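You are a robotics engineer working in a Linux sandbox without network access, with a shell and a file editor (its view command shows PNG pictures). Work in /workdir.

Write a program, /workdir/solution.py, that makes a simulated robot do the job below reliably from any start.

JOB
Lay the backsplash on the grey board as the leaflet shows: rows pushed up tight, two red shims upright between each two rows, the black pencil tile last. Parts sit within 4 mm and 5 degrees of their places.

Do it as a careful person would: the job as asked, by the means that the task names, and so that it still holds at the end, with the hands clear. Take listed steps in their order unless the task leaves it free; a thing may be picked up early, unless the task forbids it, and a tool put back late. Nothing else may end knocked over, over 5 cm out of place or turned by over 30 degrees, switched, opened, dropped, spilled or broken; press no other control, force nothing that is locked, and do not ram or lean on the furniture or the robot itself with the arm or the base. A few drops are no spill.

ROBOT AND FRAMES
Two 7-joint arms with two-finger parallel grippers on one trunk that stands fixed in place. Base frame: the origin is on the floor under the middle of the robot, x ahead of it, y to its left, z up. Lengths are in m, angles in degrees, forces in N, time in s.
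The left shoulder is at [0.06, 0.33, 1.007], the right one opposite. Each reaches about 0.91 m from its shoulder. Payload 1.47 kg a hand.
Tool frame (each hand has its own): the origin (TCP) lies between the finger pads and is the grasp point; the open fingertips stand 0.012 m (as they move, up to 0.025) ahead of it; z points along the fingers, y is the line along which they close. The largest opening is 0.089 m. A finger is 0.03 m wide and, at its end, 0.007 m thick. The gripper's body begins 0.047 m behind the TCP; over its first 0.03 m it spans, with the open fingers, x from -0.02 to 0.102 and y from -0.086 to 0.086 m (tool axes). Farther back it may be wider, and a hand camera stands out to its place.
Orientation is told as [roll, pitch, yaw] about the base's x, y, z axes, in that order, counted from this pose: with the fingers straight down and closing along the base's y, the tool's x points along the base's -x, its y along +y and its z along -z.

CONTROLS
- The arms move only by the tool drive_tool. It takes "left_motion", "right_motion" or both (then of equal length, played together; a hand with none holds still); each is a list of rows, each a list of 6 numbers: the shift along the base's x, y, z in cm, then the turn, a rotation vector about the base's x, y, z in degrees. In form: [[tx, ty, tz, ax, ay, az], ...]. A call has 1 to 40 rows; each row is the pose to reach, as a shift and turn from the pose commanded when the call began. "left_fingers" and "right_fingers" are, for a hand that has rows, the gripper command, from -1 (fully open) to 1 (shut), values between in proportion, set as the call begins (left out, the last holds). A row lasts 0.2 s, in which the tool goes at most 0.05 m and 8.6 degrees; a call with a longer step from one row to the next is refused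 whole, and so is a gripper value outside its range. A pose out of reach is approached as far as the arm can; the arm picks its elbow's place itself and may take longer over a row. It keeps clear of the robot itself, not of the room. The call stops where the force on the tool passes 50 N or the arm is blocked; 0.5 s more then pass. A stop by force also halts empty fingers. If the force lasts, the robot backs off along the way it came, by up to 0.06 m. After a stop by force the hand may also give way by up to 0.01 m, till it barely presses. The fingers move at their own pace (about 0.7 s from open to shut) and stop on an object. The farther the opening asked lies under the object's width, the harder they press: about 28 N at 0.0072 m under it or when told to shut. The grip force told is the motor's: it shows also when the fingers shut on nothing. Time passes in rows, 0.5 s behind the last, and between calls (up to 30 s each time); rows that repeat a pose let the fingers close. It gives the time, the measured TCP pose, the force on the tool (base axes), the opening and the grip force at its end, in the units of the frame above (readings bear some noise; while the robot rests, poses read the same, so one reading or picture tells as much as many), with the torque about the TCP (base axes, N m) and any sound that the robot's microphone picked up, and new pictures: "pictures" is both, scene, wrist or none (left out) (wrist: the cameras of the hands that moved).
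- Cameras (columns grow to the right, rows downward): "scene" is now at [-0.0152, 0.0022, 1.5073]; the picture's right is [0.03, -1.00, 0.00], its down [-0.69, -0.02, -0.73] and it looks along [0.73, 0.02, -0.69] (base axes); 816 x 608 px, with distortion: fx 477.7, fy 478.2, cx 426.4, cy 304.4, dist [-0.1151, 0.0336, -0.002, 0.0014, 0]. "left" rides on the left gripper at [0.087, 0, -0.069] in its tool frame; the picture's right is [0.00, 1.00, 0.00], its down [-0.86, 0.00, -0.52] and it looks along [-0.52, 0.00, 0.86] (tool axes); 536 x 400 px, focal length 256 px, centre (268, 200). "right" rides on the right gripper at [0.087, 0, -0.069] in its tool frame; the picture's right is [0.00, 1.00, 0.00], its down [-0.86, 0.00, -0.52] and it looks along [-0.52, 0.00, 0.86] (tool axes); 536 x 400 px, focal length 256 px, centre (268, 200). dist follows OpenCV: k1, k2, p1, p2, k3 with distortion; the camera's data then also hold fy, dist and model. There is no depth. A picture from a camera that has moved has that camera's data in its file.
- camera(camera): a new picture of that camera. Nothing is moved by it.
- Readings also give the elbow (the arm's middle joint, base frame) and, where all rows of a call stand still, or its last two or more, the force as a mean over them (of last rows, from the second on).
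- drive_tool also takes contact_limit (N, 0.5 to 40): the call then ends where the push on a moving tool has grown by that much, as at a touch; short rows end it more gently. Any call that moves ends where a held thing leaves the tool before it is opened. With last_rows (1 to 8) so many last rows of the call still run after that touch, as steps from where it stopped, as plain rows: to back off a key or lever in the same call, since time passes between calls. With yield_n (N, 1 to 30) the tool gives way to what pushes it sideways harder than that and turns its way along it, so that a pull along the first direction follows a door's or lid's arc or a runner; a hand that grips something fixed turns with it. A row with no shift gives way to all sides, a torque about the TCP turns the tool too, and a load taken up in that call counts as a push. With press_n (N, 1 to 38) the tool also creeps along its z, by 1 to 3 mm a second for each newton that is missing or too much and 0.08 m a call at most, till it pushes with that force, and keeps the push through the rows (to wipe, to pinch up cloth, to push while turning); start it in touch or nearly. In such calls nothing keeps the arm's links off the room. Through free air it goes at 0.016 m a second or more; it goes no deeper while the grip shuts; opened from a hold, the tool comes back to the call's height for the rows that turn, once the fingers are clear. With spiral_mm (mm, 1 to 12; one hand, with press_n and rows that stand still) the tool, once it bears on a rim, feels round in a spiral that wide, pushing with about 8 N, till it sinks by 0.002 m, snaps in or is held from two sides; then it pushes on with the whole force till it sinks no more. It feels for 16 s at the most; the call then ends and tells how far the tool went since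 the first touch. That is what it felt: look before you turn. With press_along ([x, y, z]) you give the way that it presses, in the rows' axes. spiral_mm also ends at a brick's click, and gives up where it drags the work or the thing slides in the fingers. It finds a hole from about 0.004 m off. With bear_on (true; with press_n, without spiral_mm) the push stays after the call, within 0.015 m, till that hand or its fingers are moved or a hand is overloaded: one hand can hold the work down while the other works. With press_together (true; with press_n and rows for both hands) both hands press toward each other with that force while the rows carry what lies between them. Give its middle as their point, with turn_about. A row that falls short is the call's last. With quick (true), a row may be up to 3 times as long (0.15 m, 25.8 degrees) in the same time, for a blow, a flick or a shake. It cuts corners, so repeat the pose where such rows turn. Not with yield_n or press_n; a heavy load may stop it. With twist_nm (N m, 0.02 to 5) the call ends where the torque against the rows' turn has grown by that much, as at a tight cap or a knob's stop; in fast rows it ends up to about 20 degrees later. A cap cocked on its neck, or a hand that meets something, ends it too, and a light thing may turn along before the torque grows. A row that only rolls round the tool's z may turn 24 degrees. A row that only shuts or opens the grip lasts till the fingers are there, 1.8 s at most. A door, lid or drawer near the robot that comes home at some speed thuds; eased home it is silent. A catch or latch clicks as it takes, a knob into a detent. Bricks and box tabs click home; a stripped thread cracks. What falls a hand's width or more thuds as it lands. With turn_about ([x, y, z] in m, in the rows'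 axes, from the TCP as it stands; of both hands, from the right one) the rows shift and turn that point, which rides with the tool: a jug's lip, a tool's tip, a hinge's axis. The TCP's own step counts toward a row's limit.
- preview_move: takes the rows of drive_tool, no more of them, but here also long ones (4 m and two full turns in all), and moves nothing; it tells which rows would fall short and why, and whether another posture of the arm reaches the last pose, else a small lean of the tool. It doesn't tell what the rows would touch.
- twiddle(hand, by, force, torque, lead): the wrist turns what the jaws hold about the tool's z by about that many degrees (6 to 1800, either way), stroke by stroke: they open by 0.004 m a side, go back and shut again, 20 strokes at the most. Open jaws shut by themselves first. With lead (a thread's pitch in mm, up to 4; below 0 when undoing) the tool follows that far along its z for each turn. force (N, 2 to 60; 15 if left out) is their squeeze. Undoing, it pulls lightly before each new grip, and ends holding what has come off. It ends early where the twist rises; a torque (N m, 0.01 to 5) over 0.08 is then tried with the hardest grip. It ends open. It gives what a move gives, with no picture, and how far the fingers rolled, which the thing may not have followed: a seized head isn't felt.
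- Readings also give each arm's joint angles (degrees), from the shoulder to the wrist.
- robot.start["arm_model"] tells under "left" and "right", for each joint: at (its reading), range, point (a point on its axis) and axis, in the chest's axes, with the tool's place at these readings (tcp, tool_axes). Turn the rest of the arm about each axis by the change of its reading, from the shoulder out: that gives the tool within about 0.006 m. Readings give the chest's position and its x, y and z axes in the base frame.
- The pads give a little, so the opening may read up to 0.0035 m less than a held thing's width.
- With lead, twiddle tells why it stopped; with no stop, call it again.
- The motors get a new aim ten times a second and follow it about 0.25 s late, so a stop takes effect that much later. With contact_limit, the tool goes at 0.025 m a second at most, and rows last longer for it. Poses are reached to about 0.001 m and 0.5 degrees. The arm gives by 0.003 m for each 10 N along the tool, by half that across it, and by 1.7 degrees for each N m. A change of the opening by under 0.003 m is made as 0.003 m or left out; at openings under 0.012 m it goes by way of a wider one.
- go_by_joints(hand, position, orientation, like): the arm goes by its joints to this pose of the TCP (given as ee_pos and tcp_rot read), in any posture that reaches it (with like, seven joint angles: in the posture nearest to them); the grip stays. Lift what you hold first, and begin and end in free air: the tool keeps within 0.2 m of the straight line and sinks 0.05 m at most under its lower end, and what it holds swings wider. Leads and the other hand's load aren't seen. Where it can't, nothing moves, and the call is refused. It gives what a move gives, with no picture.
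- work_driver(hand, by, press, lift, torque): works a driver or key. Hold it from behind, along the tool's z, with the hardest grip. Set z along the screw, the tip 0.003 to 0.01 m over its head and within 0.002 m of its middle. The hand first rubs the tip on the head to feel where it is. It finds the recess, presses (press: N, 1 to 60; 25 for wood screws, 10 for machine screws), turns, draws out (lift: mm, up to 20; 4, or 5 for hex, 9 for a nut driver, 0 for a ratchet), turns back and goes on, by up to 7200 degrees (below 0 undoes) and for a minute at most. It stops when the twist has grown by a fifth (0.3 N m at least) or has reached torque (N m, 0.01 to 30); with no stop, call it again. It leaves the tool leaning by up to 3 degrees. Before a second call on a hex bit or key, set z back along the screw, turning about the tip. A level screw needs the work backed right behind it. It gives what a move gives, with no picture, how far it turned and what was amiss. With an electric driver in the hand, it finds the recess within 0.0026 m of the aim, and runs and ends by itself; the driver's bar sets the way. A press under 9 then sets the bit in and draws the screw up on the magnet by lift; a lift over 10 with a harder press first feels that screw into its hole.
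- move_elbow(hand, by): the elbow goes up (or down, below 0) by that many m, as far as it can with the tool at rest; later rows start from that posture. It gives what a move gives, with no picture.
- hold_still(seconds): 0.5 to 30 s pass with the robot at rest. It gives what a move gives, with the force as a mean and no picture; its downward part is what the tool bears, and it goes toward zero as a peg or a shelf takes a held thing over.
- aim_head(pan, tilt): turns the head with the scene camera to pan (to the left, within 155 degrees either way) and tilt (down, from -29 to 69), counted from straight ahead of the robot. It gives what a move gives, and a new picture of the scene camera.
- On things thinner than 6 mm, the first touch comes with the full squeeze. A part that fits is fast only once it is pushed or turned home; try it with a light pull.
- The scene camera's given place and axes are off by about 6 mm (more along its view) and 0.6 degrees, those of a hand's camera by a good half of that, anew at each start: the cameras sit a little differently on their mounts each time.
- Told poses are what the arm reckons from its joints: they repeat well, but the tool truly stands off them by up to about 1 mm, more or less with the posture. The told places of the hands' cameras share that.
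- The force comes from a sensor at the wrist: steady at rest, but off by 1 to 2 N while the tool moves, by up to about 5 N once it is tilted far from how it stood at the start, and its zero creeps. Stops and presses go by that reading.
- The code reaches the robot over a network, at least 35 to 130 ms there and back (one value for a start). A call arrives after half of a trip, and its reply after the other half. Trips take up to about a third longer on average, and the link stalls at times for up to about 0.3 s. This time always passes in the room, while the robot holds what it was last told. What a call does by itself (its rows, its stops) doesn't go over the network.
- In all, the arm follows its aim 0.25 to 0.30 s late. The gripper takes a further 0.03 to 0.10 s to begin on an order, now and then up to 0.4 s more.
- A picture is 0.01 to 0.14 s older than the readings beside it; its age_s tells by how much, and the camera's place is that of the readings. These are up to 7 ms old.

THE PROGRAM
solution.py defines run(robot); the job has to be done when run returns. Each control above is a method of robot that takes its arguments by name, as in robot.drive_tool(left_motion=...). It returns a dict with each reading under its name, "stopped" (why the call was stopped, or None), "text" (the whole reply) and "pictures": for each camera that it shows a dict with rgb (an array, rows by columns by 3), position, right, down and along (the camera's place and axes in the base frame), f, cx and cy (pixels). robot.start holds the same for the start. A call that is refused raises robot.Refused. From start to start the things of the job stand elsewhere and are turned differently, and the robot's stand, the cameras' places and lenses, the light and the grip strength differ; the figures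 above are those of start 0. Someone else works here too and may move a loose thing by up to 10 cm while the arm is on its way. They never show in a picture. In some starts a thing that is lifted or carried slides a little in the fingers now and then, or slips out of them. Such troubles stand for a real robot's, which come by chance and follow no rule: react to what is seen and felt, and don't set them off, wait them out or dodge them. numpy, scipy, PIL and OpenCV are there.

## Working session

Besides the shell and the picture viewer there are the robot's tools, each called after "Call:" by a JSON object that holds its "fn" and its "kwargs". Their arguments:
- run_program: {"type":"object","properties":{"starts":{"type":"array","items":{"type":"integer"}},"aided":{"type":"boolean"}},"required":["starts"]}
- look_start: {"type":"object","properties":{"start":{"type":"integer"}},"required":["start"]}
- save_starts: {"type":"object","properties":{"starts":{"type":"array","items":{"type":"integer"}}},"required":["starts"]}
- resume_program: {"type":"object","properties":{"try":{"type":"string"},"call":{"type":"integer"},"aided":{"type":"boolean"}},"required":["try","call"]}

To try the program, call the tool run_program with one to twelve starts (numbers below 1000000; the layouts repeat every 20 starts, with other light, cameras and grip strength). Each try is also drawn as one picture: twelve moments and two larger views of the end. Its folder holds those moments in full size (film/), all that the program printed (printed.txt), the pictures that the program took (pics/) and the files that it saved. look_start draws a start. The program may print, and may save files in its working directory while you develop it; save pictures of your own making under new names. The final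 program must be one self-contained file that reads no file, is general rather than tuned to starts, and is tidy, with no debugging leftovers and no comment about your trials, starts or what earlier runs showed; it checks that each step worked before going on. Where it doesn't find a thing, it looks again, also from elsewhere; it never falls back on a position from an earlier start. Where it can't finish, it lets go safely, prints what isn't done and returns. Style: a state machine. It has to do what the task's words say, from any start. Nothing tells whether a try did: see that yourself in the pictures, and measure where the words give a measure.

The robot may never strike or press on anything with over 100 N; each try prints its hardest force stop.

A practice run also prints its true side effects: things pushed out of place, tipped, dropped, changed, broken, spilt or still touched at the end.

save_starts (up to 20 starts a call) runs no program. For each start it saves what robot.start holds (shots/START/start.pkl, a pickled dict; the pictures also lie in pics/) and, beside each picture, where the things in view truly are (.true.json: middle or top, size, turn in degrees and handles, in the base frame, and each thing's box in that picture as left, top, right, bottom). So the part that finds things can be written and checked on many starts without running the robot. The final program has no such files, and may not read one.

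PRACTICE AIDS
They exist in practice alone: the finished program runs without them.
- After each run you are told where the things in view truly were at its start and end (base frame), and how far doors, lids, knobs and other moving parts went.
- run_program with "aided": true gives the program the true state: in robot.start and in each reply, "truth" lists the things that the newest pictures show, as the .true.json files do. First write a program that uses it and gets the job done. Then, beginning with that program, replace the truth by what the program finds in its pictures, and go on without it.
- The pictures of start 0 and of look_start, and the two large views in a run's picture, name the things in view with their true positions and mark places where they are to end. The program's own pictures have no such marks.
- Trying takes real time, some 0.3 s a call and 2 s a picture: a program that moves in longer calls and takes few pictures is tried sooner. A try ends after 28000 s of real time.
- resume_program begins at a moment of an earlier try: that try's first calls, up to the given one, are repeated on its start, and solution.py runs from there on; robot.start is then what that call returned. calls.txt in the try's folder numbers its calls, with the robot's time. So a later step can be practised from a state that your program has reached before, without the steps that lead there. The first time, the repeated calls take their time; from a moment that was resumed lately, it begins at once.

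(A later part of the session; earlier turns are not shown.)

View /workdir/v/a.png

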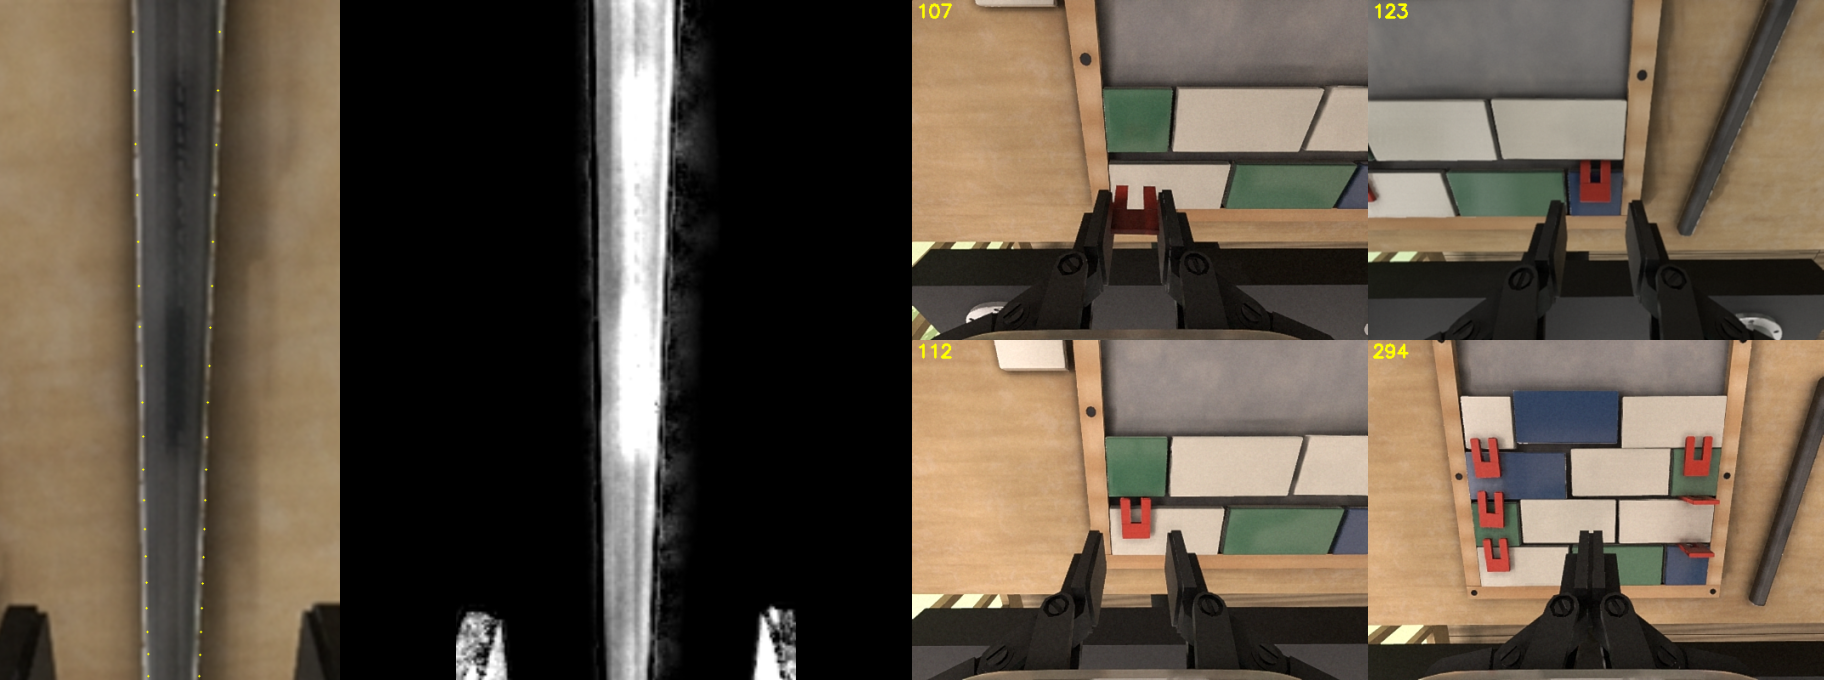

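```bash
cd /workdir && ls && wc -l src/* && cat src/a_model.py src/b_vision.py
```

```text
__pycache__
ba.py
build.sh
cs.py
head.py
kin.py
leaf.py
lib.py
m1.py
m2.py
m3.py
mont.py
mount_left.npy
mount_right.npy
pics
rp.py
runs
shots
solution.py
src
start0
t1.py
t_det.py
t_fit.py
t_hand.py
t_shim.py
tri.py
v
   94 src/a_model.py
  230 src/b_vision.py
  163 src/c_arm.py
  135 src/d_bench.py
  475 src/e_job.py
   86 src/z_dev.py
 1183 total
"""Lay the backsplash sample on the grey board with two arms.

The head camera finds the board and the parts.  Each hand camera is calibrated on the board's screws and then
measures every part before the grip, in the fingers and after the release.  A row is laid a finger's width from
the one before it, two shims go into that gap, and the row is pushed up tight.  The pencil tile comes last.

Lengths are in metres, angles in degrees.  Board coordinates: u runs away from the inner face of the near batten,
v to the left of the board's middle, h upward from the grey face.
"""
from collections import namedtuple
from dataclasses import dataclass, replace
from enum import Enum, auto

import cv2
import numpy as np
from scipy.optimize import least_squares
from scipy.spatial.transform import Rotation

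# ---------------------------------------------------------------------------------------------------- the kit

# size: length, width, height.  turn: the angle after which the part looks the same again.
# glaze: the height down to which the sides show the colour, the doubt in that, and the radius of the upper edges.
Kind = namedtuple("Kind", "name colour size glaze turn")
FULL, HALF, GLAZE = (0.105, 0.050, 0.010), (0.050, 0.050, 0.010), (0.0055, 0.003, 0.0025)
WHITE, GREEN, BLUE = (Kind(c + " tile", c, FULL, GLAZE, 180) for c in ("white", "green", "blue"))
WHITE_HALF, GREEN_HALF, BLUE_HALF = (Kind(c + " half tile", c, HALF, GLAZE, 90) for c in ("white", "green", "blue"))
PENCIL = Kind("pencil tile", "black", (0.269, 0.016, 0.016), (0.004, 0.004, 0.006), 180)
SHIM = Kind("shim", "red", (0.0044, 0.026, 0.040), (0.0, 0.0, 0.0), 180)
BOARD = Kind("board", "grey", (0.275, 0.271, 0.011), (0.011, 0.0, 0.0), 180)
TILES = (WHITE, GREEN, BLUE, WHITE_HALF, GREEN_HALF, BLUE_HALF)

# The leaflet's rows, from the near batten on: each tile with the v of its middle.
ROWS = (((WHITE, 0.0825), (GREEN, -0.0275), (BLUE_HALF, -0.110)),
        ((GREEN_HALF, 0.110), (WHITE, 0.0275), (WHITE, -0.0825)),
        ((BLUE, 0.0825), (WHITE, -0.0275), (GREEN_HALF, -0.110)),
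        ((WHITE_HALF, 0.110), (BLUE, 0.0275), (WHITE, -0.0825)))
SHIM_V = 0.110
PITCH = FULL[1] + SHIM.size[0]

BOARD_HEIGHT = 0.751          # nominal; each hand feels for the true height
BATTEN_WIDTH, BATTEN_HEIGHT = 0.018, 0.008
SCREWS = np.array([(u, v, 0.0085) for u in (-0.009, 0.130, 0.2605) for v in (-0.1445, 0.1445)])

UP = np.array([0.0, 0.0, 1.0])


def spin(yaw):
    """Rotation matrix about the vertical."""
    return Rotation.from_euler("z", yaw, degrees=True).as_matrix()


def wrap(angle, period):
    return (angle + period / 2) % period - period / 2


@dataclass(eq=False)
class Frame:
    """A place and three axes (the columns of a matrix)."""
    origin: np.ndarray
    axes: np.ndarray

    def outward(self, local):
        return np.asarray(local) @ self.axes.T + self.origin

    def inward(self, points):
        return (np.asarray(points) - self.origin) @ self.axes

    @property
    def yaw(self):
        return np.degrees(np.arctan2(self.axes[1, 0], self.axes[0, 0]))


@dataclass(eq=False)
class Part(Frame):
    """A part of the kit, with the origin in its middle; match tells how well a picture bore it out."""
    kind: Kind
    match: float = 0.0

    @property
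    def half(self):
        return np.array(self.kind.size) / 2

    @property
    def top(self):
        """The height of the middle of the upper face."""
        return self.origin[2] + self.half[abs(self.axes[2]).argmax()]

    def distance(self, points):
        """Distance of points from the part's outline seen from above; negative inside."""
        flat = np.array(points, float)
        flat[..., 2] = self.origin[2]
        beyond = np.abs(self.inward(flat)[..., :2]) - self.half[:2]
        return np.linalg.norm(np.maximum(beyond, 0), axis=-1) + np.minimum(beyond.max(-1), 0)


# ----------------------------------------------------------------------------------------------------- vision

def ramp(values, low, high):
    return np.clip((values - low) / (high - low), 0, 1)


class View:
    """A picture with its camera's pose, corrected for the way the camera sits on its mount."""

    def __init__(self, picture, mount=np.zeros(6), grey=None, hidden=()):
        self.picture = picture
        self.logs = np.log(np.asarray(picture["rgb"], np.float32) + 5)
        self.grey = np.zeros(3, np.float32) if grey is None else grey
        self.signals = {}
        self.remount(mount)
        self.clear = np.zeros(self.logs.shape[:2], np.float32)
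        self.clear[2:-2, 2:-2] = 1
        for corners in hidden:
            cv2.fillConvexPoly(self.clear, cv2.convexHull(self.project(corners).round().astype(np.int32)), 0)

    def remount(self, mount):
        told = Frame(np.array(self.picture["position"], float),
                     np.column_stack([self.picture[k] for k in ("right", "down", "along")]))
        self.camera = Frame(told.outward(mount[:3]), told.axes @ Rotation.from_rotvec(mount[3:]).as_matrix())

    def project(self, points):
        local, lens = self.camera.inward(points), self.picture
        depth = np.maximum(local[..., 2], 0.01)
        x, y = local[..., 0] / depth, local[..., 1] / depth
        if lens.get("dist") is not None:
            k1, k2, p1, p2, k3 = lens["dist"]
            r2 = x * x + y * y
            gain = 1 + r2 * (k1 + r2 * (k2 + r2 * k3))
            x, y = (x * gain + 2 * p1 * x * y + p2 * (r2 + 2 * x * x),
                    y * gain + p1 * (r2 + 2 * y * y) + 2 * p2 * x * y)
        return np.stack([lens["f"] * x + lens["cx"], lens.get("fy", lens["f"]) * y + lens["cy"]], -1)

    def along_ray(self, point, z):
        """The point at height z that the camera sees in line with the given one."""
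        ray = point - self.camera.origin
        return point + ray * (z - point[2]) / ray[2]

    @staticmethod
    def read(image, pixels):
        """Values of an image at a two-dimensional array of pixel positions."""
        pixels = pixels.astype(np.float32)
        return cv2.remap(image, pixels[..., 0], pixels[..., 1], cv2.INTER_LINEAR)

    def signal(self, colour):
        """An image that runs from 0 to about 1 with the likeness to a colour; the board serves as grey card."""
        if colour not in self.signals:
            r, g, b = np.moveaxis(self.logs - self.grey, -1, 0)
            light, cool, green = (r + g + b) / 3, b - r, g - (r + b) / 2
            neutral = np.minimum(ramp(-cool, -0.30, -0.12), ramp(-green, -0.14, -0.07))
            self.signals[colour] = {
                "grey": lambda: ramp(cool, 0.0, 0.4),
                "white": lambda: ramp(b, -0.3, 0.45) * neutral,
                "green": lambda: ramp(green, 0.02, 0.17) * ramp(cool, -0.40, -0.15),
                "blue": lambda: ramp(cool, -0.05, 0.35) * ramp(-green, -0.14, -0.06),
                "black": lambda: ramp(-r, 0.0, 0.7) * ramp(cool, -0.45, -0.2) * neutral,
                "red": lambda: ramp(r - g, 0.25, 0.9),
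            }[colour]().astype(np.float32)
        return self.signals[colour]

    def mean_logs(self, points):
        """The median log colour at those of the points that are in sight."""
        pixels = self.project(points.reshape(1, -1, 3))
        return np.median(self.read(self.logs, pixels)[self.read(self.clear, pixels) > 0.99], axis=0)


def lattice(first, second, third=0.0):
    """Points (first[i], second[j], third) as an array of rows and columns."""
    return np.stack(np.broadcast_arrays(np.asarray(first)[:, None], np.asarray(second)[None, :], third), -1)


def search(view, kind, frame, span_u, span_v, floor, cell=0.002):
    """Parts of a kind that lie flat at the height floor within two spans of a frame, the best match first."""
    length, width, height = kind.size
    border = int(np.hypot(length, width) / 2 / cell) + 8
    us, vs = (np.arange(low - border * cell, high + border * cell, cell) for low, high in (span_u, span_v))
    points = frame.outward(lattice(us, vs))
    points[..., 2] = floor + (kind.glaze[0] + height) / 2
    pixels = view.project(points)
    plan, seen = view.read(view.signal(kind.colour), pixels), view.read(view.clear, pixels) > 0.99
    core = cv2.blur(plan * seen, (int(0.6 * width / cell) | 1,) * 2) > 0.4
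    core[:border] = core[-border:] = core[:, :border] = core[:, -border:] = False
    middles = np.argwhere(core)
    if not len(middles):
        return []
    inside, outside = (cv2.blur(np.where(seen, plan, fill).astype(np.float32), (2, 2)).ravel() for fill in (0.2, 0.6))
    along, across = np.linspace(-1, 1, 12) * (length / 2 - 0.005), np.linspace(-1, 1, 6) * (width / 2 - 0.005)
    strips = [lattice(along, [sign * (width / 2 + 0.0055)]) for sign in (-1, 1)]
    strips += [lattice([sign * (length / 2 + 0.0055)], across) for sign in (-1, 1)]
    index = middles @ (len(vs), 1)
    yaws = np.arange(-kind.turn / 2, kind.turn / 2, np.degrees(0.004 / length))

    def mean(image, offsets, yaw):
        steps = np.ceil(offsets.reshape(-1, 3) @ spin(yaw)[:2].T / cell).astype(int) @ (len(vs), 1)
        return image[index[:, None] + steps].mean(1)

    scores = []
    for yaw in yaws:
        around = np.array([mean(outside, strip, yaw) for strip in strips])
        scores.append(mean(inside, lattice(along, across), yaw) - (around.max(0) + around.mean(0)) / 2)
    best, turns = np.max(scores, 0), yaws[np.argmax(scores, 0)]
    found = []
    while best.max() > 0.25:
        k = best.argmax()
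        origin = np.append(points[tuple(middles[k])][:2], floor + height / 2)
        found.append(Part(origin, spin(frame.yaw + turns[k]), kind, best[k]))
        best[found[-1].distance(points[middles[:, 0], middles[:, 1]]) < 0.4 * width] = 0
    return found


def red_patches(view, frame, span_u, span_v, z, cell=0.001):
    """The middles of the shim-sized red patches within two spans of a frame, taken to lie at height z."""
    points = frame.outward(lattice(np.arange(*span_u, cell), np.arange(*span_v, cell)))
    points[..., 2] = z
    pixels = view.project(points)
    red = (view.read(view.signal("red"), pixels) > 0.35) & (view.read(view.clear, pixels) > 0.99)
    count, labels = cv2.connectedComponents(cv2.morphologyEx(red.astype(np.uint8), cv2.MORPH_CLOSE, np.ones((5, 5))))
    patches = [points[labels == label] for label in range(1, count)]
    return [patch.mean(0) for patch in patches if 0.0001 < len(patch) * cell ** 2 < 0.003]


def outline(view, part, above):
    """Points (in the part's axes) on the edges that bound the part's colour in a view, with the edges' ways."""
    foot, _, radius = part.kind.glaze
    bounds = np.array([UP * foot - part.half, part.half])
    eye = part.inward(view.camera.origin)
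    facing = np.array([eye < bounds[0], eye > bounds[1]])
    points, ways = [], []
    for way, (a, b) in enumerate(((1, 2), (0, 2), (0, 1))):
        low, high = bounds[:, way]
        for i, j in ((0, 0), (0, 1), (1, 0), (1, 1)):
            if facing[i, a] == facing[j, b] or high - low < 0.0125:
                continue
            corner, outward, direction = np.zeros(3), np.zeros(3), np.eye(3)[way]
            corner[[a, b]], outward[[a, b]] = (bounds[i, a], bounds[j, b]), (2 * i - 1, 2 * j - 1)
            if outward[2] > 0:
                normal = np.cross(direction, eye - corner)
                corner += radius * (normal * np.sign(normal @ outward) / np.linalg.norm(normal) - outward)
            stations = np.linspace(low + 0.003, high - 0.003, int(np.clip((high - low) / 0.002, 8, 30)))
            points += [corner + direction * station for station in stations]
            ways += [direction] * len(stations)
    keep = part.outward(points)[:, 2] > above
    return np.array(points)[keep], np.array(ways)[keep]


Edges = namedtuple("Edges", "points pixels normals strengths doubts")


def edges(view, part, reach, above):
    """Where the colour ends across a part's outline, up to reach away from it."""
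    points, ways = outline(view, part, above)
    if not len(points):
        return Edges(points, np.zeros((0, 2)), np.zeros((0, 2)), np.zeros(0), np.zeros(0))
    pixels = view.project(part.outward(points))
    tangents = view.project(part.outward(points + 0.001 * ways)) - pixels
    tangents /= np.linalg.norm(tangents, axis=1, keepdims=True) + 1e-9
    normals = tangents[:, ::-1] * (1, -1)
    normals *= np.sign(((pixels - view.project(part.origin)) * normals).sum(1, keepdims=True))
    foot, doubt, _ = part.kind.glaze
    lower = points - UP * doubt * np.isclose(points[:, 2:] + part.half[2], foot)
    doubts = abs(((view.project(part.outward(lower)) - pixels) * normals).sum(1))

    span = max(2.5, reach * view.picture["f"] / np.linalg.norm(part.origin - view.camera.origin))
    offsets = np.arange(-np.ceil(span) - 2, np.ceil(span) + 2.1, 0.5)
    lines = pixels[:, None] + offsets[:, None] * normals[:, None]
    profiles = np.mean([view.read(view.signal(part.kind.colour), lines + k * tangents[:, None]) for k in (-1, 0, 1)], 0)
    seen = view.read(view.clear, lines) > 0.99
    drops = (profiles[:, :-6] - profiles[:, 6:] + profiles[:, 2:-4] - profiles[:, 4:-2]) * (seen[:, :-6] & seen[:, 6:])
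    offsets = offsets[3:-3]
    peak = np.clip((drops * (1 - 0.3 * (offsets / span) ** 2)).argmax(1), 1, len(offsets) - 2)
    before, top, after = (drops[np.arange(len(points)), peak + k] for k in (-1, 0, 1))
    shifts = offsets[peak] + 0.25 * np.clip((after - before) / np.maximum(2 * top - before - after, 1e-6), -2, 2)
    keep = seen[:, seen.shape[1] // 2 - 4:seen.shape[1] // 2 + 5].all(1)
    return Edges(*(values[keep] for values in (points, pixels + shifts[:, None] * normals, normals, top, doubts)))


FLAT = (0.01, 0.01, 0, 0, 0, 10)          # how far a part may be off along and about its axes
ANY_WAY = (0.01, 0.01, 0.01, 10, 10, 10)


def refine(views, part, freedom=FLAT, reach=0.008, above=-np.inf):
    """Fit a part's outline to the pictures; its match is the share of the outline that they bear out."""
    scale = np.array(freedom, float)

    def moved(steps):
        change = steps * scale
        return replace(part, origin=part.outward(change[:3]),
                       axes=part.axes @ Rotation.from_rotvec(change[3:], degrees=True).as_matrix())

    def misses(steps, found):
        trial = moved(steps)
        return np.concatenate([((view.project(trial.outward(edge.points)) - edge.pixels) * edge.normals).sum(1)
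                               / np.hypot(1, edge.doubts / 1.5) for view, edge in zip(views, found)])

    steps = np.zeros(6)
    for span, softness in ((reach, 3.0), (reach * 0.6, 2.0), (reach * 0.3, 1.5), (0.0015, 1.5)):
        found = [edges(view, moved(steps), span, above) for view in views]
        strong = np.concatenate([edge.strengths for edge in found]) > 0.2
        if strong.sum() < 8:
            return replace(part, match=0.0)
        steps = least_squares(lambda s: np.append(misses(s, found)[strong], s * softness), steps,
                              loss="cauchy", f_scale=softness, max_nfev=15).x
    return replace(moved(steps), match=np.mean(strong & (abs(misses(steps, found)) < 1.8)))


def find_screw(view, guess, radius):
    """The pixel of a dark screw head on a batten within radius of a guess, or None."""
    cell, rim = 0.0004, 18
    steps = np.arange(-int(radius / cell) - rim, int(radius / cell) + rim + 1) * cell
    points = guess + lattice(steps, steps)
    pixels = view.project(points)
    red = view.read(np.exp(view.logs[..., 0]), pixels)
    offsets = lattice(*[np.arange(-rim, rim + 1) * cell] * 2)
    distance = np.linalg.norm(offsets, axis=-1)
    ring, disc = ((distance > 0.0052) & (distance < 0.007)).astype(np.uint8), (distance < 0.0018).astype(np.uint8)
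    around = cv2.erode(red * (view.read(view.clear, pixels) > 0.99), ring)
    score = ((around - cv2.dilate(red, disc)) / (around + 10))[rim:-rim, rim:-rim]
    i, j = np.unravel_index(score.argmax(), score.shape)
    if score[i, j] < 0.2:
        return None
    patch = red[i:i + 2 * rim + 1, j:j + 2 * rim + 1]
    bright, dark = np.median(patch[ring > 0]), patch[disc > 0].mean()
    weights = ramp((bright - patch) / (bright - dark), 0.25, 0.75) * (distance < 0.0062)
    return view.project(points[i + rim, j + rim] + np.tensordot(weights, offsets, 2) / weights.sum())
```

```bash
cd /workdir && cat src/c_arm.py src/d_bench.py src/z_dev.py build.sh
```

```text
# ------------------------------------------------------------------------------------------------------- arms
# A pose is (x, y, z, heading, tilt).  The heading points from the fingers to the hand camera, and the tilt leans
# the hand away from that side, about the line along which the fingers close.

WIDEST = 0.0889
FINGER_WIDTH, FINGER_THICKNESS = 0.031, 0.007
LONGEST_STRETCH = 0.628       # from the shoulder to the wrist


class Setback(Exception):
    """A step went otherwise than planned; the job looks at the bench anew."""


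def pose_at(point, heading, tilt=0.0):
    return np.append(point, (heading, tilt))


def raised(pose, by):
    return pose + (0, 0, by, 0, 0)


def at_height(pose, z):
    return raised(pose, z - pose[2])


def tool_frame(position, orientation):
    return Frame(np.array(position, float),
                 Rotation.from_euler("xyz", orientation, degrees=True).as_matrix() * (-1, 1, -1))


def frame_of(pose):
    return tool_frame(pose[:3], (0, pose[4], pose[3] + 180))


def fingertip(opening):
    """How far the fingertips stand ahead of the grasp point."""
    return np.interp(opening, (0, 0.004, 0.018, 0.031, 0.05, 0.067, 0.089),
                     (0.0245, 0.0251, 0.0257, 0.0251, 0.0231, 0.0198, 0.0127))


def hang(opening, tilt):
    """How far the lowest corner of the fingers lies under the grasp point."""
    return fingertip(opening) * np.cos(np.radians(tilt)) + FINGER_WIDTH / 2 * abs(np.sin(np.radians(tilt)))


class Arm:
    """One arm with its gripper and camera.  It keeps track of the pose that the motors were last told."""

    def __init__(self, robot, side):
        self.robot, self.side = robot, side
        self.sign = 1 if side == "left" else -1
        self.shoulder = np.array([0.06, 0.33 * self.sign, 1.007])
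        self.rest_pose = np.array([0.30, 0.42 * self.sign, 1.02, 0, 0])
        self.reply = robot.start
        self.pose = self.told = self.grey = None
        self.mount = np.zeros(6)

    def reading(self, name):
        return np.array(self.reply[f"{self.side}_{name}"], float)

    @property
    def tool(self):
        return tool_frame(self.reading("ee_pos"), self.reading("tcp_rot"))

    @property
    def opening(self):
        return float(self.reading("grip_width"))

    def stretch(self, pose):
        """The distance from the shoulder to the wrist joint at a pose."""
        axis = frame_of(pose).axes[:, 2]
        flange = pose[:3] - 0.247 * axis - self.shoulder
        across = flange - (flange @ axis) * axis
        return np.linalg.norm(flange - 0.076 * across / np.linalg.norm(across))

    def home(self):
        """Go by the joints to the resting pose, with the elbow up and the wrist in the middle of its range."""
        self.reply = self.robot.go_by_joints(hand=self.side, position=self.rest_pose[:3].tolist(),
                                             orientation=[0, 0, 180], like=[-20, -45, 0, 145, 0, 80, -20])
        self.pose, self.told = self.rest_pose, frame_of(self.rest_pose)
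        if np.linalg.norm(self.tool.origin - self.pose[:3]) > 0.005:
            self.pose, self.told = pose_at(self.tool.origin, self.tool.yaw), self.tool

    def rest(self):
        """Leave the bench free for the other arm and for the head camera."""
        if not np.allclose(self.pose, self.rest_pose):
            self.glide(at_height(self.pose, max(self.pose[2], 0.86)), self.rest_pose)

    def drive(self, poses, opening=None, look=False, **options):
        """Play one row for each pose; tells why the arm was stopped, if it was."""
        if opening is not None:
            options[f"{self.side}_fingers"] = float(np.clip(1 - 2 * opening / WIDEST, -1, 1))
        while poses:
            count = 1
            while count < min(len(poses), 40) and abs(poses[count][3] - self.pose[3]) < 150:
                count += 1
            batch, poses = poses[:count], poses[count:]
            options[f"{self.side}_motion"] = [
                np.append((tool.origin - self.told.origin) * 100,
                          Rotation.from_matrix(tool.axes @ self.told.axes.T).as_rotvec(degrees=True)).tolist()
                for tool in map(frame_of, batch)]
            self.reply = self.robot.drive_tool(pictures="wrist" if look and not poses else "none", **options)
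            self.follow(batch, bearing="press_n" in options)
            if self.reply["stopped"]:
                return self.reply["stopped"]
        return None

    def follow(self, batch, bearing):
        """Bring the record of the told pose up to date after a call."""
        tool, self.pose, path = self.tool, batch[-1], np.array([self.pose] + batch)
        if self.reply["stopped"]:
            path = np.concatenate([np.linspace(a, b, 20) for a, b in zip(path, path[1:])])
            misses = np.linalg.norm(path[:, :3] - tool.origin, axis=1) + 0.002 * abs(wrap(path[:, 3] - tool.yaw, 360))
            self.pose = path[misses.argmin()]
        self.told = frame_of(self.pose)
        if not bearing and np.linalg.norm(self.reading("ft_force")) < 3.5:
            error = tool.origin - self.told.origin
            self.told = Frame(self.told.origin + error * np.where(abs(error) > 0.0015, 1, 0.2), self.told.axes)
            if Rotation.from_matrix(tool.axes @ self.told.axes.T).magnitude() > np.radians(0.9):
                self.told.axes = tool.axes

    def glide(self, *waypoints, opening=None, look=False):
        """Move through free air, easing in and out of each waypoint."""
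        poses, start = [], self.pose
        for goal in waypoints:
            change = goal - start
            count = int(np.ceil(max(np.linalg.norm(change[:3]) / 0.028, np.linalg.norm(change[3:]) / 5.2)))
            shares = np.linspace(0, 1, count + (count == 1) + 1)[1:]
            poses += [start + change * s * s * (3 - 2 * s) for s in shares]
            start = goal
        stopped = self.drive(poses + [start], opening, look)
        if stopped:
            raise Setback(f"the {self.side} arm was stopped: {stopped}")
        if np.linalg.norm(self.tool.origin - start[:3]) > 0.008:
            raise Setback(f"the {self.side} arm fell short of its aim")
        return self.view() if look else None

    def creep(self, *waypoints, step=0.001, **options):
        """Move slowly along straight lines; tells why the arm was stopped, if it was."""
        poses, start = [], self.pose
        for goal in waypoints:
            change = goal - start
            count = int(np.ceil(max(np.linalg.norm(change[:3]) / step, np.linalg.norm(change[3:]) / 0.7, 1)))
            poses += list(np.linspace(start, goal, count + 1)[1:])
            start = goal
        return self.drive(poses, **options)

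    def feel(self, *waypoints, step=0.001, limit=3.0):
        """Creep until something is touched; tells whether it was."""
        return bool(self.creep(*waypoints, step=step, contact_limit=limit))

    def set_fingers(self, opening):
        self.drive([self.pose] * 4, opening)

    def view(self):
        """The hand camera's picture in the last reply, with the fingers masked."""
        gap, tip = self.opening / 2 - 0.001, fingertip(self.opening)
        blocks = ((0.0165, 0.0135, -0.03, tip + 0.001), (0.020, 0.024, -0.04, -0.008), (0.020, 0.035, -0.05, -0.028))
        hidden = [self.tool.outward([(x, sign * y, z) for x in (-half, half) for y in (gap, gap + thick) for z in zs])
                  for sign in (-1, 1) for half, thick, *zs in blocks]
        return View(self.reply["pictures"][self.side], self.mount, self.grey, hidden)


# ------------------------------------------------------------------------------------------------------ bench

GAP = 0.011                   # a row is laid this far from the one before it, which leaves room for a finger
SPAN_U, SPAN_V = (-0.07, 0.36), (-0.58, 0.58)
LEAST_ROOM, AMPLE_ROOM = FINGER_THICKNESS + 0.0035, FINGER_THICKNESS + 0.011


@dataclass(eq=False)
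class Slot:
    """A part's place in the pattern.  The part is first set down slack farther from the near batten."""
    kind: Kind
    row: int
    u: float
    v: float
    slack: float
    part: Part = None
    tight: bool = False

    @property
    def yaw(self):
        return 0 if self.kind is SHIM else 90

    @property
    def half_span(self):
        """Half the part's extent along the row."""
        return max(self.kind.size[:2]) / 2

    @property
    def at_end(self):
        return abs(self.v) + self.half_span > SHIM_V

    @property
    def backed(self):
        """Whether something stops the part when it is pushed: the batten, a shim or, for the pencil, the last row."""
        return self.row == 0 or self.at_end

    def __str__(self):
        return f"{self.kind.name} of row {self.row + 1} at {self.v * 1000:+.0f} mm"


def pattern():
    """The slots row by row, in the order of the work; the pencil tile makes a row of its own."""
    rows, play = [], GAP - SHIM.size[0]
    for row, tiles in enumerate(ROWS):
        near = row * PITCH
        slots = [Slot(kind, row, near + FULL[1] / 2, v, play if row else GAP) for kind, v in tiles]
        if row:
            slots += [Slot(SHIM, row, near - SHIM.size[0] / 2, v, play / 2) for v in (SHIM_V, -SHIM_V)]
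        rows.append(slots)
    far = (len(ROWS) - 1) * PITCH + FULL[1]
    return rows + [[Slot(PENCIL, len(ROWS), far + PENCIL.size[1] / 2, 0.0, GAP)]]


class Bench:
    """What is known of the bench: the board, the racks, the loose parts and the filled slots."""

    def __init__(self, board):
        self.board = board
        self.rows = pattern()
        self.slots = [slot for row in self.rows for slot in row]
        self.loose, self.racks = [], []

    @property
    def table(self):
        return self.board.origin[2] - BOARD.size[2]

    @property
    def laid(self):
        return [slot.part for slot in self.slots if slot.part]

    def block(self, u, v, length, width, top):
        """A fixed thing that stands on the table and reaches top above the grey face."""
        height = top + BOARD.size[2]
        kind = Kind("fixture", None, (length, width, height), None, 180)
        return Part(self.board.outward((u, v, top - height / 2)), self.board.axes, kind)

    @property
    def fixtures(self):
        (length, width, _), wide = BOARD.size, BATTEN_WIDTH
        sides = [self.block((length - wide) / 2, sign * (width + wide) / 2, length + wide, wide, BATTEN_HEIGHT)
                 for sign in (-1, 1)]
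        return sides + self.racks + [self.block(-wide / 2, 0, wide, width, BATTEN_HEIGHT),
                                     self.block(length / 2, 0, length, width, 0)]

    def target(self, slot, slack=0.0):
        """The slot's part as it is to lie."""
        return Part(self.board.outward((slot.u + slack, slot.v, slot.kind.size[2] / 2)),
                    spin(self.board.yaw + slot.yaw), slot.kind)

    def error(self, slot):
        """How far the slot's part is from its place: along u, along v and in yaw."""
        u, v, _ = self.board.inward(slot.part.origin)
        return u - slot.u, v - slot.v, wrap(slot.part.yaw - self.board.yaw - slot.yaw, slot.kind.turn)

    def lane(self, slot):
        """The range of v within which a slot's tile fits between the battens and its laid neighbours."""
        low, high = -BOARD.size[1] / 2, BOARD.size[1] / 2
        for other in self.rows[slot.row]:
            if other.part and other is not slot and other.kind is not SHIM and slot.kind is not SHIM:
                v = self.board.inward(other.part.origin)[1]
                if other.v > slot.v:
                    high = min(high, v - other.part.half[0])
                else:
                    low = max(low, v + other.part.half[0])
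        return low + slot.half_span, high - slot.half_span

    def floor(self, point):
        """The height of the table or the board under a point."""
        return self.board.origin[2] if self.fixtures[-1].distance(point) < 0 else self.table

    def clearance(self, points, height, apart_from):
        """Distances of points from all that reaches above a height; fingers are thicker farther up."""
        distances = [np.full(points.shape[:-1], 1.0)]
        for thing in self.fixtures + self.loose + self.laid:
            rise = thing.top - height
            if thing is not apart_from and rise > 0.0005 and thing.distance(points.mean((0, 1))) < 0.2:
                distances.append(thing.distance(points) - np.interp(rise, (0.012, 0.016, 0.036, 0.045), (0, 0.004, 0.004, 0.016)))
        return np.min(distances, 0)

    def room(self, part, heading, offset, height):
        """The free width beside a part, on its worse side, for fingers whose tips go down to a height."""
        along = offset + np.linspace(-1, 1, 13) * (FINGER_WIDTH / 2 + 0.002)
        widths = np.arange(0, AMPLE_ROOM, 0.0005)
        frame = Frame(part.origin, spin(heading))
        free = np.min([self.clearance(frame.outward(lattice(along, sign * (part.half[1] + widths))), height, part)
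                       for sign in (-1, 1)], axis=(0, 1)) > 0
        return AMPLE_ROOM if free.all() else widths[free.argmin()]

    def clear_of_leaflet(self, pose):
        """Whether the hand camera stays in front of the leaflet, which leans back behind the board."""
        corners = frame_of(pose).outward([(x, y, z) for x, z in ((0.105, -0.045), (0.115, -0.09)) for y in (-0.03, 0.03)])
        u, v, h = self.board.inward(corners).T
        return bool(np.all((u < 0.328 + h / 2) | (abs(v) > 0.27)))



# ================================================================================== development logging only
import time as _time, traceback as _tb
np.set_printoptions(precision=4, suppress=True, linewidth=200)
_LOG = open("log.txt", "w")
def _p(*a):
    print(*a, file=_LOG); _LOG.flush()
_J = []
def _pp(part):
    b = _J[0].bench.board
    e = Rotation.from_matrix(b.axes.T @ part.axes).as_euler("xyz", degrees=True)
    return "%s uvh %s rpy %s m%.2f" % (part.kind.name, (b.inward(part.origin) * 1000).round(1), e.round(1), part.match)
class _Robot:
    def __init__(s, r):
        s._r = r; s.start = r.start; s.Refused = r.Refused; s.n = 0; s.t = 0; s.truth = []
    def __getattr__(s, name):
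        f = getattr(s._r, name)
        def g(**k):
            s.n += 1
            r = f(**k); s.t = r.get("t", s.t)
            side = k.get("hand") or ("left" if "left_motion" in k else "right" if "right_motion" in k else None)
            if side:
                b = _J[0].bench.board if _J[0].bench else Frame(np.zeros(3), np.eye(3))
                _p("   #%d t%.1f %s %s n%d uvh%s rot%s F%s w%.4f j%s %s %s" % (
                    s.n, s.t, name[:5], side[0], len(k.get(side + "_motion", [])), (b.inward(r[side + "_ee_pos"]) * 1000).round(1),
                    np.array(r[side + "_tcp_rot"]).round(1), np.array(r[side + "_ft_force"]).round(1), r[side + "_grip_width"],
                    np.array(r[side + "_joint angles"]).round().astype(int),
                    " ".join("%s=%s" % (a, k[a]) for a in ("contact_limit", "press_n") if a in k) + (" PIC" if r.get("pictures") else ""), (r["stopped"] or "")[:110]))
            else:
                _p("   #%d %s" % (s.n, name))
            if r.get("pictures") and r.get("truth"):
                s.truth = r["truth"]["things"] if isinstance(r["truth"], dict) else r["truth"]
                if side and _J[0].bench:
                    for t in s.truth:
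                        if np.linalg.norm(np.array(t["centre"][:2]) - r[side + "_ee_pos"][:2]) < 0.035:
                            _p("        TRUE", t["name"], (b.inward(t["centre"]) * 1000).round(1), t["yaw"], "tilt", t["tilt"])
            return r
        return g
import pickle as _pk
_REC = {"views": {}, "fits": []}
_vinit, _refine = View.__init__, refine
def _vi(self, picture, mount=np.zeros(6), grey=None, hidden=()):
    _vinit(self, picture, mount, grey, hidden)
    self.n = _J[0].robot.n
    _REC["views"][self.n] = dict(pos=np.array(picture["position"]), mount=mount, grey=grey, hidden=hidden, truth=_J[0].robot.truth)
View.__init__ = _vi
def refine(views, part, freedom=FLAT, reach=0.008, above=-np.inf):
    r = _refine(views, part, freedom, reach, above)
    _REC["fits"].append(dict(views=[v.n for v in views], origin=part.origin, axes=part.axes, kind=part.kind.name, freedom=freedom, reach=reach, above=above, out=(r.origin, r.axes, r.match), state=_J[0].now))
    return r
def _wrap_state(name):
    f = getattr(Job, name)
    def g(self):
        t0 = _time.process_time(); self.now = name
        _p("%s [%s]" % (name.upper(), self.slot))
        try:
            r = f(self)
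        except Setback as e:
            _p("  SETBACK", e); print("  at call", self.robot.n); raise
        if name == "calibrate":
            _p("  board", self.bench.board.origin, self.bench.board.yaw, [a.mount * 1000 for a in self.arms], self.head_mount * 1000)
        if name == "survey":
            for p in self.bench.loose: _p("  loose", _pp(p))
        if name == "approach": _p("  seen", _pp(self.part), self.plan and (self.plan.arm.side, self.plan.pose[3:], self.plan.room))
        if name in ("grip", "carry") and self.held: _p("  held", _pp(self.in_hand()), "in tool", (self.held.origin * 1000).round(1), Rotation.from_matrix(self.held.axes * (1, -1, -1)).as_euler("xyz", degrees=True).round(1))
        if name in ("inspect", "push") and self.slot.part: _p("  laid", _pp(self.slot.part), "err", (np.array(self.bench.error(self.slot)) * (1000, 1000, 1)).round(1))
        if name == "check":
            for s in self.bench.slots:
                if s.part: _p("  check", _pp(s.part), "err", (np.array(self.bench.error(s)) * (1000, 1000, 1)).round(1))
        dt = _time.process_time() - t0
        if dt > 1.5: _p("  cpu %.1f" % dt)
        return r
    setattr(Job, name, g)
for _s in State:
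    if _s is not State.DONE: _wrap_state(_s.name.lower())
def run(robot):
    r = _Robot(robot); j = Job(r); _J.append(j)
    try:
        j.run()
    except Exception:
        _p(_tb.format_exc()); print(_tb.format_exc())
    if j.bench: _REC["board"] = (j.bench.board.origin, j.bench.board.axes)
    _pk.dump(_REC, open("rec.pkl", "wb"))
    print("calls", r.n, "t", r.t, "setbacks", j.setbacks)
    if j.bench: print("board", j.bench.board.origin, round(j.bench.board.yaw, 2))
#!/bin/bash
cd /workdir
if [ "$1" = final ]; then cat src/[a-y]_*.py > solution.py; else cat src/[a-z]_*.py > solution.py; fi
python3 -m py_compile solution.py && wc -l solution.py
```

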